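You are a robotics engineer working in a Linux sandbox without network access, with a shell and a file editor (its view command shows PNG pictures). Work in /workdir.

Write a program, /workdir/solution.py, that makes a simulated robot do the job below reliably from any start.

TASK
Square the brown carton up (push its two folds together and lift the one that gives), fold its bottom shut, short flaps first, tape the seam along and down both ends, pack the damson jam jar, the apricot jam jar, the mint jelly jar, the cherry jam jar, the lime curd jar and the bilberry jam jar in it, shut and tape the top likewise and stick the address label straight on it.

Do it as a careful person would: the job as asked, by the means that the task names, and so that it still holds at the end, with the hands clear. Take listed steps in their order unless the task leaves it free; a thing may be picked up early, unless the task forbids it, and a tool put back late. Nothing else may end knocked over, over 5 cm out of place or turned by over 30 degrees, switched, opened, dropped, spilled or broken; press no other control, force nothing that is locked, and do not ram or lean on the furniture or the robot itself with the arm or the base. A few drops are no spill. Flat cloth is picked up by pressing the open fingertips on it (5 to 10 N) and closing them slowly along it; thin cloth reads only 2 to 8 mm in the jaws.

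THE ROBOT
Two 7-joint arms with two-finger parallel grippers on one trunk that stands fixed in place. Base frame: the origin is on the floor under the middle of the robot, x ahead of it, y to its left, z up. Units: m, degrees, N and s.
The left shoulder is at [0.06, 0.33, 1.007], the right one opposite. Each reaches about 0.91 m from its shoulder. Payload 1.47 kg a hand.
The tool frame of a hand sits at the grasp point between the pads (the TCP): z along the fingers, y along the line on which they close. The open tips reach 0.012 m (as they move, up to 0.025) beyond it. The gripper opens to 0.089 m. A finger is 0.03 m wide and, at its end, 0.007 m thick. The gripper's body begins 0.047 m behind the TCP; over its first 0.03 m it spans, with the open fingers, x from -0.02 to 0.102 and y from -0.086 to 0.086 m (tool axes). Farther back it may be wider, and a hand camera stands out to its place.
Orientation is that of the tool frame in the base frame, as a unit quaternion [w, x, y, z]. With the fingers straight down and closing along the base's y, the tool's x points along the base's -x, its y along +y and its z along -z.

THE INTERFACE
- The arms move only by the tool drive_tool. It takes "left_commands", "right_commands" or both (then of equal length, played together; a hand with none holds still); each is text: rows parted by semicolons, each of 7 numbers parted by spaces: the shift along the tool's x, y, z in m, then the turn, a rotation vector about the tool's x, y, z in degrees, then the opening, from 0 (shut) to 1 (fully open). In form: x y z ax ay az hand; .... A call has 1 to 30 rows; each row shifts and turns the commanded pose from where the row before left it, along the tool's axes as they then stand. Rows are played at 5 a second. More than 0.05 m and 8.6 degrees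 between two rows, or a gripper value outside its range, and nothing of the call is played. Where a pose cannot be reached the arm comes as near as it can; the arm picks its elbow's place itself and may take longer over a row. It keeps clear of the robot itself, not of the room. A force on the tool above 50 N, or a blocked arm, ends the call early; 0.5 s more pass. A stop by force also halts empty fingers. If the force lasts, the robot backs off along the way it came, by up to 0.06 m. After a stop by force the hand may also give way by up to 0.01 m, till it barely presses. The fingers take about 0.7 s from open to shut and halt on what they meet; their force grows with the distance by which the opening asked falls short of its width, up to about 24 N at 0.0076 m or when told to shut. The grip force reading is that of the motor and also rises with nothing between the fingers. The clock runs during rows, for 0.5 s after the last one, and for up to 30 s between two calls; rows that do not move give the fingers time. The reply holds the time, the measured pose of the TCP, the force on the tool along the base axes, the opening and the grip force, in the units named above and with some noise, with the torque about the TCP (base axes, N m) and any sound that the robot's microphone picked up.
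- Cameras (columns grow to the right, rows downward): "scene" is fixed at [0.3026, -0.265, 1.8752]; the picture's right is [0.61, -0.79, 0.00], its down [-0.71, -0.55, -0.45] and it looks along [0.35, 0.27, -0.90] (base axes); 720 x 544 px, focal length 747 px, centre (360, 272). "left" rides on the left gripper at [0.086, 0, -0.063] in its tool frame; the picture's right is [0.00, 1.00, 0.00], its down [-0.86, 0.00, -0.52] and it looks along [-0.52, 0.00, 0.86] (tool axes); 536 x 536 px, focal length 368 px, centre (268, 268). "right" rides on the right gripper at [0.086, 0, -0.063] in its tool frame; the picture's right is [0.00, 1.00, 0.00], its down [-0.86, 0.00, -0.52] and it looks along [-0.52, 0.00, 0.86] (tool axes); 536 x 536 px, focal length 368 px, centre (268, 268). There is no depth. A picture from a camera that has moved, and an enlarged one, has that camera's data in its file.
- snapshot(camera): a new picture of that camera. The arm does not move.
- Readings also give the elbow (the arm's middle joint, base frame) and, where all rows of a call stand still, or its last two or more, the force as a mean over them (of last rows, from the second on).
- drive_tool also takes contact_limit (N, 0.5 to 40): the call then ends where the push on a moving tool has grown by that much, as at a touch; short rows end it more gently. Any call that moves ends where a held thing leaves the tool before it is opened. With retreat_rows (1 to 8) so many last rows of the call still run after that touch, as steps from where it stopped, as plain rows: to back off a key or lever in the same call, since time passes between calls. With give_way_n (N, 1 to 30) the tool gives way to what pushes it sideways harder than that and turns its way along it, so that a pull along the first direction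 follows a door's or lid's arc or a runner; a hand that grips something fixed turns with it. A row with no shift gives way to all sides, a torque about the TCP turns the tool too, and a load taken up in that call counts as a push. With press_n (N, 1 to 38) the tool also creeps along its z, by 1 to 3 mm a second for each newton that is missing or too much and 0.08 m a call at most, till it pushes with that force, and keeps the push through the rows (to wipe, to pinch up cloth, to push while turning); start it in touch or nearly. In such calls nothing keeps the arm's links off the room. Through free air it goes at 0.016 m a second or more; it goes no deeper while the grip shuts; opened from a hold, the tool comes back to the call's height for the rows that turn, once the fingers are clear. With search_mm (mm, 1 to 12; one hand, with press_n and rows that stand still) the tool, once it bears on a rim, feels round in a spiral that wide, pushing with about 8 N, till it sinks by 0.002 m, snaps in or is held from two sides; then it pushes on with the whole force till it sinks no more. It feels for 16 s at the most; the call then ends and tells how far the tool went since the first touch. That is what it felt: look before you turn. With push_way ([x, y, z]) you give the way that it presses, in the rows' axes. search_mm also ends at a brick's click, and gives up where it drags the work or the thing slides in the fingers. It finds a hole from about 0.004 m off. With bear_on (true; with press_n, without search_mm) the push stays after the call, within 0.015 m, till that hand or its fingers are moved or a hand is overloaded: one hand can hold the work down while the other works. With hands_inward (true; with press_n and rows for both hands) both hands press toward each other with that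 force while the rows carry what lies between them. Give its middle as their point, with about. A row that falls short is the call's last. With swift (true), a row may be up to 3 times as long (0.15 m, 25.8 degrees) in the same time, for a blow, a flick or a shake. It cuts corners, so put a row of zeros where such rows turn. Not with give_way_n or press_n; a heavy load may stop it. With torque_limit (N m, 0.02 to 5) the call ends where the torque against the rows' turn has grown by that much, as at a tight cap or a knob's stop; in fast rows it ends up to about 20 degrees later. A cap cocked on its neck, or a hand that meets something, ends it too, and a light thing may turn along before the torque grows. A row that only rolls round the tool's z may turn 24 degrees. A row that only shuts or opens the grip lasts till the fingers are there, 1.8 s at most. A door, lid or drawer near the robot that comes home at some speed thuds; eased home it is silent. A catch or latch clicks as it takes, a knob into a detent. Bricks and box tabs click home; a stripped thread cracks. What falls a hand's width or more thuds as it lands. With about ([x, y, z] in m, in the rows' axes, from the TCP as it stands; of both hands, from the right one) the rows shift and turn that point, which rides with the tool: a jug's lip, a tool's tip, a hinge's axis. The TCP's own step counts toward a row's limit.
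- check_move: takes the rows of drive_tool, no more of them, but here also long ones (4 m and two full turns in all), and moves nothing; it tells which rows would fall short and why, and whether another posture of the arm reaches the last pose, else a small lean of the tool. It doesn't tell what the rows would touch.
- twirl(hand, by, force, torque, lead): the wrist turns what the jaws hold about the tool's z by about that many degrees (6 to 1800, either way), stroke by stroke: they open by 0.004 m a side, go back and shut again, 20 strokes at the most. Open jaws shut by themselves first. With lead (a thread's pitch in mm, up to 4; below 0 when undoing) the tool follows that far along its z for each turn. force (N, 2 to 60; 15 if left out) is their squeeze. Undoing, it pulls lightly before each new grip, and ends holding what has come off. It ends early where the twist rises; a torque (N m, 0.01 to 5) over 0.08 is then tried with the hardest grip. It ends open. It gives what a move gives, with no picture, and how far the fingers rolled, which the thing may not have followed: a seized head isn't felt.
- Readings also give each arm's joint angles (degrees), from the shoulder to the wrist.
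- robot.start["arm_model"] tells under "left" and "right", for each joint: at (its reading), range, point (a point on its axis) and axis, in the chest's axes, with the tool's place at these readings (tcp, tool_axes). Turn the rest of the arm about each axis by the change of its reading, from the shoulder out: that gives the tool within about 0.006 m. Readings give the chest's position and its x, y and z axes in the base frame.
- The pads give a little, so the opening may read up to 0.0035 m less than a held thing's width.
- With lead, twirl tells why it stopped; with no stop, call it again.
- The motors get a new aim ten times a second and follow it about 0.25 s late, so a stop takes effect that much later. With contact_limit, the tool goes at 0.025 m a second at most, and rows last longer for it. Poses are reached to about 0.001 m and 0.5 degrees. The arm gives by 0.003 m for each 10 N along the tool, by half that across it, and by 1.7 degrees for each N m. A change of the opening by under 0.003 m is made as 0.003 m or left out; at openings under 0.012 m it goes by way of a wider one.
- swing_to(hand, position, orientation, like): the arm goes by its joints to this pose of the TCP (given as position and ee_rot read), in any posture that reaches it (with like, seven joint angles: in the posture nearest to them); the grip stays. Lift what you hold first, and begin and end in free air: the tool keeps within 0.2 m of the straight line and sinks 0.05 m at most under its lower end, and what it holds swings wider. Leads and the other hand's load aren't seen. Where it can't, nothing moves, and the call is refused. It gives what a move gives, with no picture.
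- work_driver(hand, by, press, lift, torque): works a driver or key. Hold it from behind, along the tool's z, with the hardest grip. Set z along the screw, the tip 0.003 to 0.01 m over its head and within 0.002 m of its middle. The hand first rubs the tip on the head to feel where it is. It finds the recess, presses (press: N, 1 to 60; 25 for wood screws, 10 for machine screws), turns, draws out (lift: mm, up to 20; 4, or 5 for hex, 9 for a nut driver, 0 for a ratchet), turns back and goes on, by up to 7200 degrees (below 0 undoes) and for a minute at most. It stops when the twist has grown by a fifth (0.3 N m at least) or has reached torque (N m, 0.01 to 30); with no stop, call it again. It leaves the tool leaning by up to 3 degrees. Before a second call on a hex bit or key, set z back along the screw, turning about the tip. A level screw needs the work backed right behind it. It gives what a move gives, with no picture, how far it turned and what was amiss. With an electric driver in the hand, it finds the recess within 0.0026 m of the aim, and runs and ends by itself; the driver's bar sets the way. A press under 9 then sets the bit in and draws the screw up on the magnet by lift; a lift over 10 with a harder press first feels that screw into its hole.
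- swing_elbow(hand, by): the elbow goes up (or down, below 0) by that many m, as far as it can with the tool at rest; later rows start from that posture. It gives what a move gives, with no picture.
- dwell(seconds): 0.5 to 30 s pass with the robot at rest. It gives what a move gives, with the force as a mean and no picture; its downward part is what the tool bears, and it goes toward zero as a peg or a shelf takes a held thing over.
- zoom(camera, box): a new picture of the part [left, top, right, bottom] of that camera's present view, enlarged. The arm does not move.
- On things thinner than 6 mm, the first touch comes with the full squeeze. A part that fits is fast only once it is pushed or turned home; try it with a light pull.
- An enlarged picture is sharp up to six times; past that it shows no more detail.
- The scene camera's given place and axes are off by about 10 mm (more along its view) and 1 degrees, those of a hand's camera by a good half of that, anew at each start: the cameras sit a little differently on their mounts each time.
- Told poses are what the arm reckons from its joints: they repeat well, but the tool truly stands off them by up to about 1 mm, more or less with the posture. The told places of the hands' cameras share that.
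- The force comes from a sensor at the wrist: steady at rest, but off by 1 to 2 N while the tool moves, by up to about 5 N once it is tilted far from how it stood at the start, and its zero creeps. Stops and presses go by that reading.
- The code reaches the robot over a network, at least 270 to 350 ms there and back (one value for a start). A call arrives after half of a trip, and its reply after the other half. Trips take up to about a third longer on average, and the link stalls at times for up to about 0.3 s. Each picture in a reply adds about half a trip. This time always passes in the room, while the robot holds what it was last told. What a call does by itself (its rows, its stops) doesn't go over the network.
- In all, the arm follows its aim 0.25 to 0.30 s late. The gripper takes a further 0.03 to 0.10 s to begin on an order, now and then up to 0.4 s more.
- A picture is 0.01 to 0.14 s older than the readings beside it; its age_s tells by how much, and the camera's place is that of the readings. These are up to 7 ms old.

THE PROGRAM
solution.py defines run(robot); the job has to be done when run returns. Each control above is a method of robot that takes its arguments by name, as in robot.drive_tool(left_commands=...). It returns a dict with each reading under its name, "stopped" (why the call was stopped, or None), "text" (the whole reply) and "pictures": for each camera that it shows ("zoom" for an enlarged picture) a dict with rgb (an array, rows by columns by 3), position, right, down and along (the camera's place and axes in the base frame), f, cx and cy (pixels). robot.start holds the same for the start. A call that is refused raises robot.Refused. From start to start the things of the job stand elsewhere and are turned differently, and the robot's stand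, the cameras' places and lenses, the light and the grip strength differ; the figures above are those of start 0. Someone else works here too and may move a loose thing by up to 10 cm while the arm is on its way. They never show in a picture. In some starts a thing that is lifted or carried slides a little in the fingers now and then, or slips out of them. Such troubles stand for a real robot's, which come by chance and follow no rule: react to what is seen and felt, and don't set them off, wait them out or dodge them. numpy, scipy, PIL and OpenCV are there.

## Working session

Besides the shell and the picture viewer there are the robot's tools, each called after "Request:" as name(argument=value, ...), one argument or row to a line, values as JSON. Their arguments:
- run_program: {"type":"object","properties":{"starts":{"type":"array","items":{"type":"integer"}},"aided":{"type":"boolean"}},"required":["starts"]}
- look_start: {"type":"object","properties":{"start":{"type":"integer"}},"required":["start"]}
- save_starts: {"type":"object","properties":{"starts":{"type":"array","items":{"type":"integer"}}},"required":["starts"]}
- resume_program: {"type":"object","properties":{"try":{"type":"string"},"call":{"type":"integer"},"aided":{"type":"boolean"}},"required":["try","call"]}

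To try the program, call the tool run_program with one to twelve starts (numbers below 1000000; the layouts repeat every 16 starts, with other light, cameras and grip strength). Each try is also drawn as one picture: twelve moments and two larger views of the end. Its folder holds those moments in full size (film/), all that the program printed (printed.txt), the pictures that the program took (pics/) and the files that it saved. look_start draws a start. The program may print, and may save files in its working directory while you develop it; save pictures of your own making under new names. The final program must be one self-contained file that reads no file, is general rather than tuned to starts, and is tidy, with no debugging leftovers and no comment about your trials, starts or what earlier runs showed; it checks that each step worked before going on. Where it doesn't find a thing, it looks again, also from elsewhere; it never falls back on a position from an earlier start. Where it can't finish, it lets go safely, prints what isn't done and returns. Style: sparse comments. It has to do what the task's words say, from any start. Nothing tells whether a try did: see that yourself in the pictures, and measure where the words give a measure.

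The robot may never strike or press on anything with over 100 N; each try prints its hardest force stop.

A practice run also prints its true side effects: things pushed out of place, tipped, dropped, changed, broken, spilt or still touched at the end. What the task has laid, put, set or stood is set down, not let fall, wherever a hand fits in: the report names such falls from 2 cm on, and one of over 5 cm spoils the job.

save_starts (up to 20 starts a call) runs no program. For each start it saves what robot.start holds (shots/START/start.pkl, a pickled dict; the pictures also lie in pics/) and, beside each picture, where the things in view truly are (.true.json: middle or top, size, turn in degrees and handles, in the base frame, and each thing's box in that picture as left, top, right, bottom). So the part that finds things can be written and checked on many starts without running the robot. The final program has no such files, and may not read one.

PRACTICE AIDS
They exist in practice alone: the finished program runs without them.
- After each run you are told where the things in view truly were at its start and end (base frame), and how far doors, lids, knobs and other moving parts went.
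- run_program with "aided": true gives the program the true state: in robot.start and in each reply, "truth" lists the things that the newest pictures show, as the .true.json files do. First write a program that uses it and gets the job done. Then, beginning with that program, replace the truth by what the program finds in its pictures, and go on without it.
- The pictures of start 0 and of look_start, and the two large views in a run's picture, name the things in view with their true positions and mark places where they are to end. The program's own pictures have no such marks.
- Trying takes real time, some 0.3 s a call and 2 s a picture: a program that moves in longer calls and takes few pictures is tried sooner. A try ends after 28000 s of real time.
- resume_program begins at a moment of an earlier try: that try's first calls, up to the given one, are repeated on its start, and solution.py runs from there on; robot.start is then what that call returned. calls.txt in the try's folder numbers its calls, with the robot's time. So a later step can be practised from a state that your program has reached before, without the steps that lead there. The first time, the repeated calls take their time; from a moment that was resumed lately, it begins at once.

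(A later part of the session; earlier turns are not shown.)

Request:
run_program(
  starts=[140,141,142,143,144,145,146,147,148,149,150,151],
)

```text
start 140: the program ran to its end; ended at 1277 s after 538 calls; force stops 0; side effects: parcel gun is still touched; picture: runs/070_start140/film.png
truly, at the start (base frame, m): damson jam jar middle [0.608, 0.275, 0.772], turned -130.0 degrees; brown carton inside top [0.621, 0.073, 0.828], turned -89.0 degrees; apricot jam jar middle [0.443, 0.223, 0.772], turned 60.0 degrees; mint jelly jar middle [0.73, 0.318, 0.772], turned -174.0 degrees; cherry jam jar middle [0.529, -0.245, 0.772], turned 107.0 degrees; lime curd jar middle [0.609, -0.259, 0.772], turned -66.0 degrees; bilberry jam jar middle [0.759, -0.239, 0.772], turned 138.0 degrees; address label middle [0.56, 0.422, 0.816], turned -74.0 degrees; brown carton back bottom flap middle [0.573, -0.098, 0.752], turned to 0.0 degrees (shut 90.0, open 0.0); brown carton left bottom flap middle [0.575, 0.107, 0.749], turned to 0.0 degrees (shut 90.0, open 0.0); brown carton front bottom flap middle [0.571, 0.072, 0.742], turned to 0.0 degrees (shut 90.0, open 0.0); brown carton back wall middle [0.667, -0.097, 0.752], turned to 178.0 degrees (shut 90.0, open 0.0); brown carton left wall middle [0.665, 0.108, 0.749], turned to 2.0 degrees (shut 90.0, open 0.0); label feeder middle [0.585, 0.429, 0.777], turned -74.0 degrees; brown carton back top flap middle [0.761, -0.095, 0.752], turned to 0.0 degrees (shut 90.0, open 0.0)
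truly, at the end (base frame, m): brown carton middle [0.534, -0.074, 0.792], turned 165.0 degrees; lime curd jar middle [0.582, -0.053, 0.779], turned 1.0 degrees; address label middle [0.56, 0.422, 0.816], turned -74.0 degrees; red tape gun middle [0.662, -0.368, 1.026], turned -25.0 degrees; brown carton front top flap middle [0.545, -0.033, 0.843], turned to 90.2 degrees (shut 90.0, open 0.0); brown carton left top flap middle [0.632, -0.01, 0.839], turned to 90.0 degrees (shut 90.0, open 0.0); brown carton right top flap middle [0.48, 0.03, 0.839], turned to 90.0 degrees (shut 90.0, open 0.0); brown carton back top flap middle [0.567, 0.052, 0.843], turned to 90.3 degrees (shut 90.0, open 0.0)
truly, parts that move: brown carton back bottom flap turns from 90 (shut) to 0 (open) degrees: 0 at the start, -33.5 to 90.3 on the way, 90 at the end; brown carton left bottom flap turns from 90 (shut) to 0 (open) degrees: 0 at the start, -0.1 to 90 on the way, 89.7 at the end; brown carton front bottom flap turns from 90 (shut) to 0 (open) degrees: 0 at the start, -33 to 90.3 on the way, 90 at the end; brown carton back wall turns from 90 (shut) to 0 (open) degrees: 178 at the start, 45 to 178 on the way, 90.1 at the end; brown carton left wall turns from 90 (shut) to 0 (open) degrees: 2 at the start, 2 to 109.8 on the way, 89.9 at the end; brown carton back top flap turns from 90 (shut) to 0 (open) degrees: 0 at the start, -32.8 to 90.3 on the way, 90.3 at the end; brown carton left top flap turns from 90 (shut) to 0 (open) degrees: 0 at the start, -0.1 to 96.2 on the way, 90 at the end; brown carton front top flap turns from 90 (shut) to 0 (open) degrees: 0 at the start, -32.5 to 90.3 on the way, 90.2 at the end
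At 403 s: the tape gun has slid in the fingers.
At 678 s: a thing slipped out of the left hand.
At 836 s: a thing slipped out of the right hand.
At 1043 s: the tape gun has slid in the fingers.
At 1109 s: a thing slipped out of the right hand.
At 1245 s: a hand did not reach its goal.
At 1251 s: a hand did not reach its goal.
At 1256 s: a hand did not reach its goal.
At 1262 s: a hand did not reach its goal.
At 1266 s: a hand did not reach its goal.
At 1272 s: a hand did not reach its goal.
Stopped, as it did not work out in 8 attempts. Not done: tape the top, stick the label on.

start 141: the program ran to its end; ended at 1099 s after 440 calls; force stops 0; side effects: none; picture: runs/070_start141/film.png
truly, at the start (base frame, m): brown carton middle [0.57, 0.071, 0.742], turned -103.0 degrees; damson jam jar middle [0.462, 0.268, 0.772], turned -76.0 degrees; brown carton inside top [0.527, 0.081, 0.828], turned -103.0 degrees; apricot jam jar middle [0.466, 0.367, 0.772], turned 3.0 degrees; mint jelly jar middle [0.599, 0.276, 0.772], turned 33.0 degrees; cherry jam jar middle [0.434, -0.227, 0.772], turned -77.0 degrees; lime curd jar middle [0.552, -0.25, 0.772], turned -89.0 degrees; bilberry jam jar middle [0.695, -0.234, 0.772], turned -123.0 degrees; address label middle [0.654, 0.401, 0.816], turned -65.0 degrees; brown carton back wall middle [0.532, -0.094, 0.752], turned to 178.0 degrees (shut 90.0, open 0.0); brown carton back bottom flap middle [0.44, -0.073, 0.752], turned to 0.0 degrees (shut 90.0, open 0.0); brown carton back top flap middle [0.623, -0.116, 0.752], turned to 0.0 degrees (shut 90.0, open 0.0); brown carton front bottom flap middle [0.479, 0.093, 0.742], turned to 0.0 degrees (shut 90.0, open 0.0); brown carton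 left bottom flap middle [0.491, 0.126, 0.749], turned to 0.0 degrees (shut 90.0, open 0.0); brown carton left wall middle [0.578, 0.105, 0.749], turned to 2.0 degrees (shut 90.0, open 0.0); brown carton front top flap middle [0.662, 0.05, 0.742], turned to 0.0 degrees (shut 90.0, open 0.0)
truly, at the end (base frame, m): brown carton middle [0.528, -0.074, 0.792], turned 164.0 degrees; address label middle [0.548, 0.055, 0.845], turned -106.0 degrees; brown carton right top flap middle [0.477, 0.029, 0.839], turned to 89.8 degrees (shut 90.0, open 0.0); brown carton back top flap middle [0.566, 0.051, 0.843], turned to 90.0 degrees (shut 90.0, open 0.0); brown carton front top flap middle [0.539, -0.032, 0.843], turned to 90.1 degrees (shut 90.0, open 0.0); brown carton left top flap middle [0.629, -0.011, 0.839], turned to 89.8 degrees (shut 90.0, open 0.0); brown carton right wall middle [0.435, 0.042, 0.792], turned to 91.2 degrees (shut 90.0, open 0.0); brown carton back wall middle [0.578, 0.092, 0.792], turned to 88.8 degrees (shut 90.0, open 0.0); brown carton left wall middle [0.67, -0.023, 0.792], turned to 91.2 degrees (shut 90.0, open 0.0); leaflet middle [0.853, -0.099, 0.873], turned -90.0 degrees; label feeder middle [0.678, 0.412, 0.777], turned -65.0 degrees
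truly, parts that move: brown carton back wall turns from 90 (shut) to 0 (open) degrees: 178 at the start, 45.1 to 178 on the way, 88.8 at the end; brown carton back bottom flap turns from 90 (shut) to 0 (open) degrees: 0 at the start, -33.4 to 90.3 on the way, 90 at the end; brown carton back top flap turns from 90 (shut) to 0 (open) degrees: 0 at the start, -33.1 to 90.3 on the way, 90 at the end; brown carton front bottom flap turns from 90 (shut) to 0 (open) degrees: 0 at the start, -33.5 to 90.3 on the way, 90 at the end; brown carton left bottom flap turns from 90 (shut) to 0 (open) degrees: 0 at the start, 0 to 95.1 on the way, 89.7 at the end; brown carton left wall turns from 90 (shut) to 0 (open) degrees: 2 at the start, 2 to 109.5 on the way, 91.2 at the end; brown carton front top flap turns from 90 (shut) to 0 (open) degrees: 0 at the start, -32.3 to 90.3 on the way, 90.1 at the end; brown carton left top flap turns from 90 (shut) to 0 (open) degrees: 0 at the start, 0 to 94.2 on the way, 89.8 at the end
At 62 s: the left hand missed its grip.
At 868 s: the tape gun has slid in the fingers.
The carton is packed, taped and labelled.

start 142: the program ran to its end; ended at 1003 s after 396 calls; force stops 0; side effects: none; picture: runs/070_start142/film.png
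truly, at the start (base frame, m): brown carton middle [0.655, 0.035, 0.742], turned -90.0 degrees; damson jam jar middle [0.528, 0.241, 0.772], turned 87.0 degrees; brown carton inside top [0.61, 0.035, 0.828], turned -90.0 degrees; apricot jam jar middle [0.599, 0.222, 0.772], turned -2.0 degrees; mint jelly jar middle [0.785, 0.188, 0.772], turned 79.0 degrees; cherry jam jar middle [0.505, -0.293, 0.772], turned -119.0 degrees; lime curd jar middle [0.726, -0.298, 0.772], turned 7.0 degrees; bilberry jam jar middle [0.837, -0.241, 0.772], turned -175.0 degrees; address label middle [0.68, 0.335, 0.816], turned -90.0 degrees; brown carton back bottom flap middle [0.561, -0.135, 0.752], turned to 0.0 degrees (shut 90.0, open 0.0); brown carton left bottom flap middle [0.565, 0.07, 0.749], turned to 0.0 degrees (shut 90.0, open 0.0); brown carton front bottom flap middle [0.561, 0.035, 0.742], turned to 0.0 degrees (shut 90.0, open 0.0); brown carton back wall middle [0.655, -0.135, 0.752], turned to 178.0 degrees (shut 90.0, open 0.0); brown carton left wall middle [0.655, 0.07, 0.749], turned to 2.0 degrees (shut 90.0, open 0.0); label feeder middle [0.706, 0.335, 0.777], turned -90.0 degrees; brown carton back top flap middle [0.749, -0.135, 0.752], turned to 0.0 degrees (shut 90.0, open 0.0)
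truly, at the end (base frame, m): brown carton middle [0.574, -0.074, 0.792], turned 166.0 degrees; address label middle [0.588, 0.056, 0.845], turned -104.0 degrees; brown carton right top flap middle [0.521, 0.028, 0.839], turned to 89.8 degrees (shut 90.0, open 0.0); brown carton back top flap middle [0.611, 0.051, 0.843], turned to 90.0 degrees (shut 90.0, open 0.0); brown carton front top flap middle [0.585, -0.032, 0.843], turned to 90.0 degrees (shut 90.0, open 0.0); brown carton left top flap middle [0.674, -0.008, 0.839], turned to 89.8 degrees (shut 90.0, open 0.0); brown carton right wall middle [0.48, 0.04, 0.792], turned to 91.7 degrees (shut 90.0, open 0.0); brown carton back wall middle [0.622, 0.093, 0.792], turned to 88.3 degrees (shut 90.0, open 0.0); brown carton back bottom flap middle [0.611, 0.051, 0.742], turned to 90.0 degrees (shut 90.0, open 0.0); brown carton left wall middle [0.716, -0.02, 0.792], turned to 91.7 degrees (shut 90.0, open 0.0); label feeder middle [0.706, 0.335, 0.777], turned -90.0 degrees
truly, parts that move: brown carton back bottom flap turns from 90 (shut) to 0 (open) degrees: 0 at the start, -33.5 to 90.3 on the way, 90 at the end; brown carton left bottom flap turns from 90 (shut) to 0 (open) degrees: 0 at the start, 0 to 95 on the way, 89.7 at the end; brown carton front bottom flap turns from 90 (shut) to 0 (open) degrees: 0 at the start, -33.4 to 90.3 on the way, 90 at the end; brown carton back wall turns from 90 (shut) to 0 (open) degrees: 178 at the start, 45.2 to 178 on the way, 88.3 at the end; brown carton left wall turns from 90 (shut) to 0 (open) degrees: 2 at the start, 2 to 109.6 on the way, 91.7 at the end; brown carton back top flap turns from 90 (shut) to 0 (open) degrees: 0 at the start, -33 to 90.3 on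 the way, 90 at the end; brown carton right bottom flap turns from 90 (shut) to 0 (open) degrees: -0 at the start, -0 to 96.1 on the way, 89.7 at the end; brown carton right wall turns from 90 (shut) to 0 (open) degrees: 2 at the start, 2 to 134.8 on the way, 91.7 at the end
The carton is packed, taped and labelled.

start 143: the program ran to its end; ended at 1026 s after 402 calls; force stops 0; side effects: none; picture: runs/070_start143/film.png
truly, at the start (base frame, m): brown carton middle [0.552, -0.015, 0.742], turned -77.0 degrees; damson jam jar middle [0.462, 0.17, 0.772], turned 173.0 degrees; brown carton inside top [0.508, -0.025, 0.828], turned -77.0 degrees; apricot jam jar middle [0.43, 0.307, 0.772], turned -110.0 degrees; mint jelly jar middle [0.575, 0.191, 0.772], turned 106.0 degrees; cherry jam jar middle [0.477, -0.378, 0.772], turned -1.0 degrees; lime curd jar middle [0.599, -0.358, 0.772], turned -30.0 degrees; bilberry jam jar middle [0.761, -0.145, 0.772], turned -76.0 degrees; address label middle [0.701, 0.287, 0.816], turned -127.0 degrees; brown carton back bottom flap middle [0.499, -0.202, 0.752], turned to 0.0 degrees (shut 90.0, open 0.0); brown carton left bottom flap middle [0.456, -0.001, 0.749], turned to 0.0 degrees (shut 90.0, open 0.0); brown carton left wall middle [0.544, 0.019, 0.749], turned to 2.0 degrees (shut 90.0, open 0.0); brown carton back wall middle [0.59, -0.181, 0.752], turned to 178.0 degrees (shut 90.0, open 0.0); brown carton front bottom flap middle [0.46, -0.036, 0.742], turned to 0.0 degrees (shut 90.0, open 0.0); label feeder middle [0.722, 0.271, 0.777], turned -127.0 degrees; brown carton left top flap middle [0.631, 0.039, 0.749], turned to 0.0 degrees (shut 90.0, open 0.0)
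truly, at the end (base frame, m): brown carton middle [0.53, -0.075, 0.792], turned 165.0 degrees; address label middle [0.549, 0.053, 0.845], turned -105.0 degrees; brown carton right top flap middle [0.477, 0.029, 0.839], turned to 89.7 degrees (shut 90.0, open 0.0); brown carton back top flap middle [0.565, 0.051, 0.843], turned to 90.0 degrees (shut 90.0, open 0.0); brown carton front top flap middle [0.541, -0.033, 0.843], turned to 90.0 degrees (shut 90.0, open 0.0); brown carton left top flap middle [0.629, -0.011, 0.839], turned to 89.7 degrees (shut 90.0, open 0.0); brown carton right wall middle [0.435, 0.041, 0.792], turned to 90.2 degrees (shut 90.0, open 0.0); brown carton back wall middle [0.576, 0.093, 0.792], turned to 89.8 degrees (shut 90.0, open 0.0); brown carton left wall middle [0.671, -0.022, 0.792], turned to 90.2 degrees (shut 90.0, open 0.0); label feeder middle [0.722, 0.271, 0.777], turned -127.0 degrees
truly, parts that move: brown carton back bottom flap turns from 90 (shut) to 0 (open) degrees: 0 at the start, -33.2 to 90.3 on the way, 90 at the end; brown carton left bottom flap turns from 90 (shut) to 0 (open) degrees: 0 at the start, 0 to 94.9 on the way, 89.7 at the end; brown carton left wall turns from 90 (shut) to 0 (open) degrees: 2 at the start, 2 to 109.3 on the way, 90.2 at the end; brown carton back wall turns from 90 (shut) to 0 (open) degrees: 178 at the start, 45 to 178 on the way, 89.8 at the end; brown carton front bottom flap turns from 90 (shut) to 0 (open) degrees: 0 at the start, -34 to 90.3 on the way, 90 at the end; brown carton left top flap turns from 90 (shut) to 0 (open) degrees: 0 at the start, -1 to 96 on the way, 89.7 at the end; brown carton back top flap turns from 90 (shut) to 0 (open) degrees: 0 at the start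, -32.6 to 90.3 on the way, 90 at the end; brown carton front top flap turns from 90 (shut) to 0 (open) degrees: 0 at the start, -33.3 to 90.3 on the way, 90 at the end
At 88 s: the left hand missed its grip.
The carton is packed, taped and labelled.

start 144: the program ran to its end; ended at 1041 s after 392 calls; force stops 0; side effects: none; picture: runs/070_start144/film.png
truly, at the start (base frame, m): brown carton middle [0.658, 0.088, 0.742], turned -103.0 degrees; damson jam jar middle [0.541, 0.4, 0.772], turned -57.0 degrees; brown carton inside top [0.614, 0.098, 0.828], turned -103.0 degrees; apricot jam jar middle [0.628, 0.28, 0.772], turned 77.0 degrees; mint jelly jar middle [0.796, 0.273, 0.772], turned -26.0 degrees; cherry jam jar middle [0.567, -0.23, 0.772], turned -108.0 degrees; lime curd jar middle [0.673, -0.253, 0.772], turned -77.0 degrees; bilberry jam jar middle [0.878, -0.228, 0.772], turned 134.0 degrees; address label middle [0.658, 0.421, 0.816], turned -83.0 degrees; brown carton left bottom flap middle [0.578, 0.142, 0.749], turned to 0.0 degrees (shut 90.0, open 0.0); brown carton front bottom flap middle [0.566, 0.108, 0.742], turned to 0.0 degrees (shut 90.0, open 0.0); brown carton left wall middle [0.666, 0.122, 0.749], turned to 2.0 degrees (shut 90.0, open 0.0); brown carton back bottom flap middle [0.529, -0.057, 0.752], turned to 0.0 degrees (shut 90.0, open 0.0); label feeder middle [0.684, 0.424, 0.777], turned -83.0 degrees; brown carton back wall middle [0.621, -0.078, 0.752], turned to 178.0 degrees (shut 90.0, open 0.0); brown carton left top flap middle [0.753, 0.102, 0.749], turned to 0.0 degrees (shut 90.0, open 0.0)
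truly, at the end (base frame, m): brown carton middle [0.58, -0.073, 0.792], turned 167.0 degrees; address label middle [0.594, 0.058, 0.845], turned -104.0 degrees; brown carton right top flap middle [0.525, 0.028, 0.839], turned to 89.7 degrees (shut 90.0, open 0.0); brown carton back top flap middle [0.614, 0.053, 0.843], turned to 89.9 degrees (shut 90.0, open 0.0); brown carton front top flap middle [0.59, -0.03, 0.843], turned to 89.8 degrees (shut 90.0, open 0.0); brown carton left top flap middle [0.679, -0.006, 0.839], turned to 89.7 degrees (shut 90.0, open 0.0); brown carton right wall middle [0.483, 0.04, 0.792], turned to 91.4 degrees (shut 90.0, open 0.0); brown carton back wall middle [0.624, 0.095, 0.792], turned to 88.6 degrees (shut 90.0, open 0.0); brown carton left wall middle [0.721, -0.016, 0.792], turned to 91.4 degrees (shut 90.0, open 0.0); label feeder middle [0.684, 0.424, 0.777], turned -83.0 degrees
truly, parts that move: brown carton left bottom flap turns from 90 (shut) to 0 (open) degrees: 0 at the start, 0 to 90.6 on the way, 89.7 at the end; brown carton front bottom flap turns from 90 (shut) to 0 (open) degrees: 0 at the start, -33 to 90.3 on the way, 90 at the end; brown carton left wall turns from 90 (shut) to 0 (open) degrees: 2 at the start, 2 to 109.4 on the way, 91.4 at the end; brown carton back bottom flap turns from 90 (shut) to 0 (open) degrees: 0 at the start, -32.6 to 90.3 on the way, 90 at the end; brown carton back wall turns from 90 (shut) to 0 (open) degrees: 178 at the start, 45.5 to 178 on the way, 88.6 at the end; brown carton left top flap turns from 90 (shut) to 0 (open) degrees: 0 at the start, -1.3 to 95.9 on the way, 89.7 at the end; brown carton back top flap turns from 90 (shut) to 0 (open) degrees: 0 at the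 start, -33.3 to 90.1 on the way, 89.9 at the end; brown carton front top flap turns from 90 (shut) to 0 (open) degrees: 0 at the start, -32 to 90 on the way, 89.8 at the end
The carton is packed, taped and labelled.

start 145: the program ran to its end; ended at 1127 s after 473 calls; force stops 0; side effects: none; picture: runs/070_start145/film.png
truly, at the start (base frame, m): brown carton middle [0.505, 0.085, 0.742], turned -90.0 degrees; damson jam jar middle [0.394, 0.266, 0.772], turned 67.0 degrees; brown carton inside top [0.46, 0.085, 0.828], turned -90.0 degrees; apricot jam jar middle [0.384, 0.352, 0.772], turned -103.0 degrees; mint jelly jar middle [0.735, 0.234, 0.772], turned -107.0 degrees; cherry jam jar middle [0.406, -0.235, 0.772], turned -34.0 degrees; lime curd jar middle [0.529, -0.245, 0.772], turned -70.0 degrees; bilberry jam jar middle [0.682, -0.224, 0.772], turned -173.0 degrees; address label middle [0.532, 0.303, 0.816], turned -107.0 degrees; brown carton back bottom flap middle [0.411, -0.085, 0.752], turned to 0.0 degrees (shut 90.0, open 0.0); label feeder middle [0.557, 0.296, 0.777], turned -107.0 degrees; brown carton left bottom flap middle [0.415, 0.12, 0.749], turned to 0.0 degrees (shut 90.0, open 0.0); brown carton left wall middle [0.505, 0.12, 0.749], turned to 2.0 degrees (shut 90.0, open 0.0); brown carton front bottom flap middle [0.411, 0.085, 0.742], turned to 0.0 degrees (shut 90.0, open 0.0); brown carton back wall middle [0.505, -0.085, 0.752], turned to 178.0 degrees (shut 90.0, open 0.0); brown carton left top flap middle [0.595, 0.12, 0.749], turned to 0.0 degrees (shut 90.0, open 0.0)
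truly, at the end (base frame, m): brown carton middle [0.531, -0.072, 0.792], turned 165.0 degrees; address label middle [0.552, 0.057, 0.845], turned -105.0 degrees; brown carton right top flap middle [0.479, 0.03, 0.839], turned to 89.8 degrees (shut 90.0, open 0.0); brown carton back top flap middle [0.569, 0.053, 0.843], turned to 90.0 degrees (shut 90.0, open 0.0); brown carton front top flap middle [0.542, -0.031, 0.843], turned to 90.0 degrees (shut 90.0, open 0.0); brown carton left top flap middle [0.632, -0.008, 0.839], turned to 89.8 degrees (shut 90.0, open 0.0); brown carton right wall middle [0.438, 0.042, 0.792], turned to 91.3 degrees (shut 90.0, open 0.0); brown carton back wall middle [0.58, 0.094, 0.792], turned to 88.7 degrees (shut 90.0, open 0.0); brown carton back bottom flap middle [0.569, 0.053, 0.742], turned to 90.0 degrees (shut 90.0, open 0.0); brown carton left wall middle [0.673, -0.02, 0.792], turned to 91.3 degrees (shut 90.0, open 0.0); label feeder middle [0.557, 0.296, 0.777], turned -107.0 degrees; leaflet middle [0.879, -0.078, 0.873], turned -97.0 degrees
truly, parts that move: brown carton back bottom flap turns from 90 (shut) to 0 (open) degrees: 0 at the start, -32.6 to 90.3 on the way, 90 at the end; brown carton left bottom flap turns from 90 (shut) to 0 (open) degrees: 0 at the start, 0 to 95.5 on the way, 89.7 at the end; brown carton left wall turns from 90 (shut) to 0 (open) degrees: 2 at the start, 2 to 109.5 on the way, 91.3 at the end; brown carton front bottom flap turns from 90 (shut) to 0 (open) degrees: 0 at the start, -33.1 to 90.3 on the way, 90 at the end; brown carton back wall turns from 90 (shut) to 0 (open) degrees: 178 at the start, 45.1 to 178 on the way, 88.7 at the end; brown carton left top flap turns from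 90 (shut) to 0 (open) degrees: 0 at the start, 0 to 96.3 on the way, 89.8 at the end; brown carton back top flap turns from 90 (shut) to 0 (open) degrees: 0 at the start, -32.1 to 90.3 on the way, 90 at the end; brown carton front top flap turns from 90 (shut) to 0 (open) degrees: 0 at the start, -31.3 to 90.3 on the way, 90 at the end
The carton is packed, taped and labelled.

start 146: the program ran to its end; ended at 1090 s after 426 calls; force stops 0; side effects: none; picture: runs/070_start146/film.png
truly, at the start (base frame, m): brown carton middle [0.58, -0.019, 0.742], turned -83.0 degrees; damson jam jar middle [0.491, 0.198, 0.772], turned -54.0 degrees; brown carton inside top [0.536, -0.025, 0.828], turned -83.0 degrees; apricot jam jar middle [0.718, 0.158, 0.772], turned 100.0 degrees; mint jelly jar middle [0.503, 0.285, 0.772], turned 71.0 degrees; cherry jam jar middle [0.586, -0.365, 0.772], turned -97.0 degrees; lime curd jar middle [0.785, -0.027, 0.772], turned -151.0 degrees; bilberry jam jar middle [0.778, -0.318, 0.772], turned -6.0 degrees; address label middle [0.683, 0.281, 0.816], turned -61.0 degrees; brown carton back bottom flap middle [0.507, -0.199, 0.752], turned to 0.0 degrees (shut 90.0, open 0.0); brown carton back wall middle [0.6, -0.188, 0.752], turned to 178.0 degrees (shut 90.0, open 0.0); brown carton front bottom flap middle [0.487, -0.03, 0.742], turned to 0.0 degrees (shut 90.0, open 0.0); brown carton left bottom flap middle [0.487, 0.005, 0.749], turned to 0.0 degrees (shut 90.0, open 0.0); brown carton left wall middle [0.576, 0.015, 0.749], turned to 2.0 degrees (shut 90.0, open 0.0); brown carton back top flap middle [0.693, -0.177, 0.752], turned to 0.0 degrees (shut 90.0, open 0.0); brown carton front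 top flap middle [0.673, -0.008, 0.742], turned to 0.0 degrees (shut 90.0, open 0.0)
truly, at the end (base frame, m): brown carton middle [0.528, -0.073, 0.792], turned 166.0 degrees; address label middle [0.544, 0.057, 0.845], turned -105.0 degrees; brown carton right top flap middle [0.475, 0.028, 0.839], turned to 89.7 degrees (shut 90.0, open 0.0); brown carton back top flap middle [0.565, 0.052, 0.843], turned to 90.0 degrees (shut 90.0, open 0.0); brown carton front top flap middle [0.538, -0.031, 0.843], turned to 90.0 degrees (shut 90.0, open 0.0); brown carton left top flap middle [0.628, -0.008, 0.839], turned to 89.7 degrees (shut 90.0, open 0.0); brown carton right wall middle [0.434, 0.041, 0.792], turned to 91.7 degrees (shut 90.0, open 0.0); brown carton back wall middle [0.576, 0.094, 0.792], turned to 88.3 degrees (shut 90.0, open 0.0); brown carton left wall middle [0.67, -0.02, 0.792], turned to 91.7 degrees (shut 90.0, open 0.0); label feeder middle [0.706, 0.293, 0.777], turned -61.0 degrees
truly, parts that move: brown carton back bottom flap turns from 90 (shut) to 0 (open) degrees: 0 at the start, -33.9 to 90.3 on the way, 90 at the end; brown carton back wall turns from 90 (shut) to 0 (open) degrees: 178 at the start, 45.1 to 178 on the way, 88.3 at the end; brown carton front bottom flap turns from 90 (shut) to 0 (open) degrees: 0 at the start, -33.4 to 90.3 on the way, 90 at the end; brown carton left bottom flap turns from 90 (shut) to 0 (open) degrees: 0 at the start, 0 to 92.9 on the way, 89.7 at the end; brown carton left wall turns from 90 (shut) to 0 (open) degrees: 2 at the start, 2 to 109.5 on the way, 91.7 at the end; brown carton back top flap turns from 90 (shut) to 0 (open) degrees: 0 at the start, -33.2 to 90.3 on the way, 90 at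 the end; brown carton front top flap turns from 90 (shut) to 0 (open) degrees: 0 at the start, -33.5 to 90.3 on the way, 90 at the end; brown carton right bottom flap turns from 90 (shut) to 0 (open) degrees: -0 at the start, -0 to 99.3 on the way, 89.7 at the end
At 105 s: something is in the way of the left hand.
The carton is packed, taped and labelled.

start 147: the program ran to its end; ended at 973 s after 382 calls; force stops 0; side effects: none; picture: runs/070_start147/film.png
truly, at the start (base frame, m): brown carton middle [0.555, -0.065, 0.742], turned -90.0 degrees; damson jam jar middle [0.733, 0.048, 0.772], turned -86.0 degrees; brown carton inside top [0.51, -0.065, 0.828], turned -90.0 degrees; apricot jam jar middle [0.571, 0.103, 0.772], turned 75.0 degrees; mint jelly jar middle [0.493, 0.134, 0.772], turned 113.0 degrees; cherry jam jar middle [0.45, -0.416, 0.772], turned -138.0 degrees; lime curd jar middle [0.56, -0.412, 0.772], turned -71.0 degrees; bilberry jam jar middle [0.691, -0.43, 0.772], turned 1.0 degrees; address label middle [0.58, 0.235, 0.816], turned -90.0 degrees; brown carton back bottom flap middle [0.461, -0.235, 0.752], turned to 0.0 degrees (shut 90.0, open 0.0); brown carton back wall middle [0.555, -0.235, 0.752], turned to 178.0 degrees (shut 90.0, open 0.0); brown carton front bottom flap middle [0.461, -0.065, 0.742], turned to 0.0 degrees (shut 90.0, open 0.0); brown carton left bottom flap middle [0.465, -0.03, 0.749], turned to 0.0 degrees (shut 90.0, open 0.0); brown carton left wall middle [0.555, -0.03, 0.749], turned to 2.0 degrees (shut 90.0, open 0.0); brown carton back top flap middle [0.649, -0.235, 0.752], turned to 0.0 degrees (shut 90.0, open 0.0); brown carton front top flap middle [0.649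, -0.065, 0.742], turned to 0.0 degrees (shut 90.0, open 0.0)
truly, at the end (base frame, m): brown carton middle [0.534, -0.075, 0.792], turned 165.0 degrees; address label middle [0.556, 0.054, 0.845], turned -106.0 degrees; brown carton right top flap middle [0.483, 0.028, 0.839], turned to 89.7 degrees (shut 90.0, open 0.0); brown carton back top flap middle [0.573, 0.05, 0.843], turned to 90.0 degrees (shut 90.0, open 0.0); brown carton front top flap middle [0.545, -0.033, 0.843], turned to 90.0 degrees (shut 90.0, open 0.0); brown carton left top flap middle [0.635, -0.011, 0.839], turned to 89.7 degrees (shut 90.0, open 0.0); brown carton right wall middle [0.441, 0.04, 0.792], turned to 91.7 degrees (shut 90.0, open 0.0); brown carton back wall middle [0.584, 0.091, 0.792], turned to 88.3 degrees (shut 90.0, open 0.0); brown carton left wall middle [0.677, -0.024, 0.792], turned to 91.7 degrees (shut 90.0, open 0.0); label feeder middle [0.606, 0.235, 0.777], turned -90.0 degrees
truly, parts that move: brown carton back bottom flap turns from 90 (shut) to 0 (open) degrees: 0 at the start, -32.8 to 90.3 on the way, 90 at the end; brown carton back wall turns from 90 (shut) to 0 (open) degrees: 178 at the start, 45.3 to 178 on the way, 88.3 at the end; brown carton front bottom flap turns from 90 (shut) to 0 (open) degrees: 0 at the start, -33.3 to 90.3 on the way, 90 at the end; brown carton left bottom flap turns from 90 (shut) to 0 (open) degrees: 0 at the start, -0.2 to 95.8 on the way, 89.7 at the end; brown carton left wall turns from 90 (shut) to 0 (open) degrees: 2 at the start, 2 to 110.5 on the way, 91.7 at the end; brown carton back top flap turns from 90 (shut) to 0 (open) degrees: 0 at the start, -32.4 to 90.3 on the way, 90 at the end; brown carton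 front top flap turns from 90 (shut) to 0 (open) degrees: 0 at the start, -32.4 to 90.3 on the way, 90 at the end; brown carton right wall turns from 90 (shut) to 0 (open) degrees: 2 at the start, 2 to 92.1 on the way, 91.7 at the end
The carton is packed, taped and labelled.

start 148: the program ran to its end; ended at 1093 s after 430 calls; force stops 0; side effects: none; picture: runs/070_start148/film.png
truly, at the start (base frame, m): brown carton middle [0.655, -0.015, 0.742], turned -90.0 degrees; damson jam jar middle [0.535, 0.164, 0.772], turned -124.0 degrees; brown carton inside top [0.61, -0.015, 0.828], turned -90.0 degrees; apricot jam jar middle [0.837, 0.034, 0.772], turned 15.0 degrees; mint jelly jar middle [0.839, -0.064, 0.772], turned 158.0 degrees; cherry jam jar middle [0.583, -0.373, 0.772], turned 162.0 degrees; lime curd jar middle [0.667, -0.371, 0.772], turned 56.0 degrees; bilberry jam jar middle [0.812, -0.361, 0.772], turned -153.0 degrees; address label middle [0.68, 0.285, 0.816], turned -90.0 degrees; brown carton left bottom flap middle [0.565, 0.02, 0.749], turned to 0.0 degrees (shut 90.0, open 0.0); brown carton front bottom flap middle [0.561, -0.015, 0.742], turned to 0.0 degrees (shut 90.0, open 0.0); brown carton left wall middle [0.655, 0.02, 0.749], turned to 2.0 degrees (shut 90.0, open 0.0); brown carton back bottom flap middle [0.561, -0.185, 0.752], turned to 0.0 degrees (shut 90.0, open 0.0); label feeder middle [0.706, 0.285, 0.777], turned -90.0 degrees
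truly, at the end (base frame, m): brown carton middle [0.576, -0.073, 0.792], turned 166.0 degrees; address label middle [0.591, 0.057, 0.845], turned -104.0 degrees; brown carton right top flap middle [0.521, 0.03, 0.839], turned to 89.7 degrees (shut 90.0, open 0.0); brown carton back top flap middle [0.608, 0.053, 0.843], turned to 90.0 degrees (shut 90.0, open 0.0); brown carton front top flap middle [0.587, -0.031, 0.843], turned to 90.0 degrees (shut 90.0, open 0.0); brown carton left top flap middle [0.674, -0.008, 0.839], turned to 89.7 degrees (shut 90.0, open 0.0); brown carton right wall middle [0.479, 0.041, 0.792], turned to 89.9 degrees (shut 90.0, open 0.0); brown carton back wall middle [0.619, 0.095, 0.792], turned to 90.1 degrees (shut 90.0, open 0.0); brown carton left wall middle [0.716, -0.019, 0.792], turned to 89.9 degrees (shut 90.0, open 0.0); label feeder middle [0.706, 0.285, 0.777], turned -90.0 degrees
truly, parts that move: brown carton left bottom flap turns from 90 (shut) to 0 (open) degrees: 0 at the start, 0 to 90 on the way, 89.7 at the end; brown carton front bottom flap turns from 90 (shut) to 0 (open) degrees: 0 at the start, -32.9 to 90.3 on the way, 90 at the end; brown carton left wall turns from 90 (shut) to 0 (open) degrees: 2 at the start, 2 to 109.3 on the way, 89.9 at the end; brown carton back bottom flap turns from 90 (shut) to 0 (open) degrees: 0 at the start, -32.3 to 90.3 on the way, 90 at the end; brown carton back wall turns from 90 (shut) to 0 (open) degrees: 178 at the start, 45.5 to 178 on the way, 90.1 at the end; brown carton back top flap turns from 90 (shut) to 0 (open) degrees: 0 at the start, -32.8 to 90.3 on the way, 90 at the end; brown carton right bottom flap turns from 90 (shut) to 0 (open) degrees: -0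 at the start, -0 to 96.3 on the way, 89.7 at the end; brown carton right wall turns from 90 (shut) to 0 (open) degrees: 2 at the start, 2 to 134.5 on the way, 89.9 at the end
At 746 s: a thing slipped out of the right hand.
The carton is packed, taped and labelled.

start 149: the program ran to its end; ended at 1102 s after 452 calls; force stops 0; side effects: none; picture: runs/070_start149/film.png
truly, at the start (base frame, m): brown carton middle [0.506, 0.088, 0.742], turned -79.0 degrees; damson jam jar middle [0.745, 0.082, 0.772], turned -52.0 degrees; brown carton inside top [0.462, 0.08, 0.828], turned -79.0 degrees; apricot jam jar middle [0.703, 0.254, 0.772], turned 119.0 degrees; mint jelly jar middle [0.461, 0.293, 0.772], turned 168.0 degrees; cherry jam jar middle [0.446, -0.267, 0.772], turned 158.0 degrees; lime curd jar middle [0.558, -0.25, 0.772], turned -44.0 degrees; bilberry jam jar middle [0.693, -0.238, 0.772], turned -55.0 degrees; address label middle [0.506, 0.41, 0.816], turned -89.0 degrees; brown carton back bottom flap middle [0.445, -0.096, 0.752], turned to 0.0 degrees (shut 90.0, open 0.0); brown carton back wall middle [0.537, -0.079, 0.752], turned to 178.0 degrees (shut 90.0, open 0.0); brown carton back top flap middle [0.629, -0.062, 0.752], turned to 0.0 degrees (shut 90.0, open 0.0); brown carton front bottom flap middle [0.414, 0.071, 0.742], turned to 0.0 degrees (shut 90.0, open 0.0); brown carton left bottom flap middle [0.411, 0.106, 0.749], turned to 0.0 degrees (shut 90.0, open 0.0); red tape gun middle [0.578, -0.385, 0.769], turned 0.0 degrees; label feeder middle [0.532, 0.41, 0.777], turned -89.0 degrees
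truly, at the end (base frame, m): brown carton middle [0.531, -0.073, 0.792], turned 166.0 degrees; address label middle [0.548, 0.059, 0.845], turned -104.0 degrees; brown carton right top flap middle [0.477, 0.029, 0.839], turned to 89.7 degrees (shut 90.0, open 0.0); brown carton back top flap middle [0.566, 0.053, 0.843], turned to 90.0 degrees (shut 90.0, open 0.0); brown carton front top flap middle [0.541, -0.031, 0.843], turned to 90.0 degrees (shut 90.0, open 0.0); brown carton left top flap middle [0.63, -0.008, 0.839], turned to 89.7 degrees (shut 90.0, open 0.0); brown carton right wall middle [0.436, 0.041, 0.792], turned to 91.1 degrees (shut 90.0, open 0.0); brown carton back wall middle [0.577, 0.094, 0.792], turned to 88.9 degrees (shut 90.0, open 0.0); brown carton left wall middle [0.672, -0.019, 0.792], turned to 91.1 degrees (shut 90.0, open 0.0); label feeder middle [0.532, 0.41, 0.777], turned -89.0 degrees
truly, parts that move: brown carton back bottom flap turns from 90 (shut) to 0 (open) degrees: 0 at the start, -32.4 to 90.3 on the way, 90 at the end; brown carton back wall turns from 90 (shut) to 0 (open) degrees: 178 at the start, 45.7 to 178 on the way, 88.9 at the end; brown carton back top flap turns from 90 (shut) to 0 (open) degrees: 0 at the start, -32.1 to 90.3 on the way, 90 at the end; brown carton front bottom flap turns from 90 (shut) to 0 (open) degrees: 0 at the start, -33.4 to 90.3 on the way, 90 at the end; brown carton left bottom flap turns from 90 (shut) to 0 (open) degrees: 0 at the start, 0 to 94.5 on the way, 89.7 at the end; brown carton left wall turns from 90 (shut) to 0 (open) degrees: 2 at the start, 2 to 110.4 on the way, 91.1 at the end; brown carton left top flap turns from 90 (shut) to 0 (open) degrees: 0 at the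 start, -1.3 to 97.3 on the way, 89.7 at the end; brown carton front top flap turns from 90 (shut) to 0 (open) degrees: 0 at the start, -33.1 to 90.3 on the way, 90 at the end
At 45 s: the tape gun or the label is not to be seen.
At 865 s: the tape gun has slid in the fingers.
The carton is packed, taped and labelled.

start 150: the program ran to its end; ended at 942 s after 377 calls; force stops 0; side effects: none; picture: runs/070_start150/film.png
truly, at the start (base frame, m): brown carton middle [0.581, 0.021, 0.742], turned -62.0 degrees; damson jam jar middle [0.511, 0.301, 0.772], turned -16.0 degrees; brown carton inside top [0.541, 0.0, 0.828], turned -62.0 degrees; apricot jam jar middle [0.502, 0.209, 0.772], turned -145.0 degrees; mint jelly jar middle [0.692, 0.221, 0.772], turned 93.0 degrees; cherry jam jar middle [0.497, -0.3, 0.772], turned -4.0 degrees; lime curd jar middle [0.66, -0.29, 0.772], turned 46.0 degrees; bilberry jam jar middle [0.76, -0.3, 0.772], turned 103.0 degrees; address label middle [0.65, 0.34, 0.816], turned -78.0 degrees; brown carton back bottom flap middle [0.577, -0.173, 0.752], turned to 0.0 degrees (shut 90.0, open 0.0); brown carton front bottom flap middle [0.498, -0.023, 0.742], turned to 0.0 degrees (shut 90.0, open 0.0); brown carton left bottom flap middle [0.485, 0.01, 0.749], turned to 0.0 degrees (shut 90.0, open 0.0); brown carton back wall middle [0.66, -0.13, 0.752], turned to 178.0 degrees (shut 90.0, open 0.0); brown carton left wall middle [0.564, 0.052, 0.749], turned to 2.0 degrees (shut 90.0, open 0.0); brown carton back top flap middle [0.743, -0.086, 0.752], turned to 0.0 degrees (shut 90.0, open 0.0); brown carton front top flap middle [0.664, 0.065, 0.742], turned to 0.0 degrees (shut 90.0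, open 0.0)
truly, at the end (base frame, m): brown carton middle [0.526, -0.072, 0.792], turned 165.0 degrees; address label middle [0.545, 0.058, 0.845], turned -105.0 degrees; brown carton right top flap middle [0.475, 0.031, 0.839], turned to 89.8 degrees (shut 90.0, open 0.0); brown carton back top flap middle [0.565, 0.053, 0.843], turned to 90.0 degrees (shut 90.0, open 0.0); brown carton front top flap middle [0.537, -0.03, 0.843], turned to 90.0 degrees (shut 90.0, open 0.0); brown carton left top flap middle [0.628, -0.008, 0.839], turned to 89.8 degrees (shut 90.0, open 0.0); brown carton right wall middle [0.434, 0.044, 0.792], turned to 91.7 degrees (shut 90.0, open 0.0); brown carton back wall middle [0.577, 0.095, 0.792], turned to 88.3 degrees (shut 90.0, open 0.0); brown carton left wall middle [0.669, -0.021, 0.792], turned to 91.7 degrees (shut 90.0, open 0.0); label feeder middle [0.675, 0.346, 0.777], turned -78.0 degrees
truly, parts that move: brown carton back bottom flap turns from 90 (shut) to 0 (open) degrees: 0 at the start, -33.2 to 90.3 on the way, 90 at the end; brown carton front bottom flap turns from 90 (shut) to 0 (open) degrees: 0 at the start, -33.4 to 90.3 on the way, 90 at the end; brown carton left bottom flap turns from 90 (shut) to 0 (open) degrees: 0 at the start, 0 to 96.6 on the way, 89.7 at the end; brown carton back wall turns from 90 (shut) to 0 (open) degrees: 178 at the start, 45 to 178 on the way, 88.3 at the end; brown carton left wall turns from 90 (shut) to 0 (open) degrees: 2 at the start, 2 to 110 on the way, 91.7 at the end; brown carton back top flap turns from 90 (shut) to 0 (open) degrees: 0 at the start, -33.6 to 90.3 on the way, 90 at the end; brown carton front top flap turns from 90 (shut) to 0 (open) degrees: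 0 at the start, -33.4 to 90.3 on the way, 90 at the end; brown carton right bottom flap turns from 90 (shut) to 0 (open) degrees: -0 at the start, -0 to 96.8 on the way, 89.7 at the end
The carton is packed, taped and labelled.

start 151: the program ran to its end; ended at 1018 s after 418 calls; force stops 0; side effects: none; picture: runs/070_start151/film.png
truly, at the start (base frame, m): damson jam jar middle [0.458, 0.333, 0.772], turned 129.0 degrees; brown carton inside top [0.56, 0.085, 0.828], turned -90.0 degrees; apricot jam jar middle [0.779, 0.159, 0.772], turned -10.0 degrees; mint jelly jar middle [0.763, 0.256, 0.772], turned -133.0 degrees; cherry jam jar middle [0.784, -0.215, 0.772], turned -85.0 degrees; lime curd jar middle [0.489, -0.253, 0.772], turned 7.0 degrees; bilberry jam jar middle [0.695, -0.262, 0.772], turned -99.0 degrees; address label middle [0.63, 0.385, 0.816], turned -90.0 degrees; brown carton back bottom flap middle [0.511, -0.085, 0.752], turned to 0.0 degrees (shut 90.0, open 0.0); brown carton back wall middle [0.605, -0.085, 0.752], turned to 178.0 degrees (shut 90.0, open 0.0); brown carton front bottom flap middle [0.511, 0.085, 0.742], turned to 0.0 degrees (shut 90.0, open 0.0); brown carton left bottom flap middle [0.515, 0.12, 0.749], turned to 0.0 degrees (shut 90.0, open 0.0); brown carton back top flap middle [0.699, -0.085, 0.752], turned to 0.0 degrees (shut 90.0, open 0.0); brown carton left wall middle [0.605, 0.12, 0.749], turned to 2.0 degrees (shut 90.0, open 0.0); red tape gun middle [0.628, -0.385, 0.769], turned 0.0 degrees; label feeder middle [0.656, 0.385, 0.777], turned -90.0 degrees
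truly, at the end (base frame, m): brown carton middle [0.532, -0.074, 0.792], turned 166.0 degrees; address label middle [0.549, 0.055, 0.845], turned -105.0 degrees; brown carton right top flap middle [0.479, 0.028, 0.839], turned to 89.8 degrees (shut 90.0, open 0.0); brown carton back top flap middle [0.568, 0.051, 0.843], turned to 90.0 degrees (shut 90.0, open 0.0); brown carton front top flap middle [0.543, -0.032, 0.843], turned to 90.0 degrees (shut 90.0, open 0.0); brown carton left top flap middle [0.632, -0.009, 0.839], turned to 89.8 degrees (shut 90.0, open 0.0); brown carton right wall middle [0.437, 0.04, 0.792], turned to 91.3 degrees (shut 90.0, open 0.0); brown carton back wall middle [0.579, 0.093, 0.792], turned to 88.7 degrees (shut 90.0, open 0.0); brown carton left wall middle [0.673, -0.02, 0.792], turned to 91.3 degrees (shut 90.0, open 0.0); label feeder middle [0.656, 0.385, 0.777], turned -90.0 degrees
truly, parts that move: brown carton back bottom flap turns from 90 (shut) to 0 (open) degrees: 0 at the start, -33 to 90.3 on the way, 90 at the end; brown carton back wall turns from 90 (shut) to 0 (open) degrees: 178 at the start, 45.8 to 178 on the way, 88.7 at the end; brown carton front bottom flap turns from 90 (shut) to 0 (open) degrees: 0 at the start, -33.5 to 90.3 on the way, 90 at the end; brown carton left bottom flap turns from 90 (shut) to 0 (open) degrees: 0 at the start, 0 to 90.5 on the way, 89.7 at the end; brown carton back top flap turns from 90 (shut) to 0 (open) degrees: 0 at the start, -33.4 to 90.3 on the way, 90 at the end; brown carton left wall turns from 90 (shut) to 0 (open) degrees: 2 at the start, 2 to 109.3 on the way, 91.3 at the end; brown carton left top flap turns from 90 (shut) to 0 (open) degrees: 0 at the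 start, -1.5 to 96.1 on the way, 89.8 at the end; brown carton front top flap turns from 90 (shut) to 0 (open) degrees: 0 at the start, -33 to 90.3 on the way, 90 at the end
At 103 s: the right hand missed its grip.
The carton is packed, taped and labelled.
```

```bash
cd /workdir; ls runs | tail -15; cmp solution.py dev/final_070.py && echo same; wc -l solution.py; ls runs/070_start140; tail -60 runs/070_start140/printed.txt
```

```text
069_start112
069_start120
069_start128
070_start140
070_start141
070_start142
070_start143
070_start144
070_start145
070_start146
070_start147
070_start148
070_start149
070_start150
070_start151
same
1653 solution.py
calls.txt
film
film.png
pics
printed.txt
solution.py
At 403 s: the tape gun has slid in the fingers.
At 678 s: a thing slipped out of the left hand.
At 836 s: a thing slipped out of the right hand.
At 1043 s: the tape gun has slid in the fingers.
At 1109 s: a thing slipped out of the right hand.
At 1245 s: a hand did not reach its goal.
At 1251 s: a hand did not reach its goal.
At 1256 s: a hand did not reach its goal.
At 1262 s: a hand did not reach its goal.
At 1266 s: a hand did not reach its goal.
At 1272 s: a hand did not reach its goal.
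Stopped, as it did not work out in 8 attempts. Not done: tape the top, stick the label on.
```

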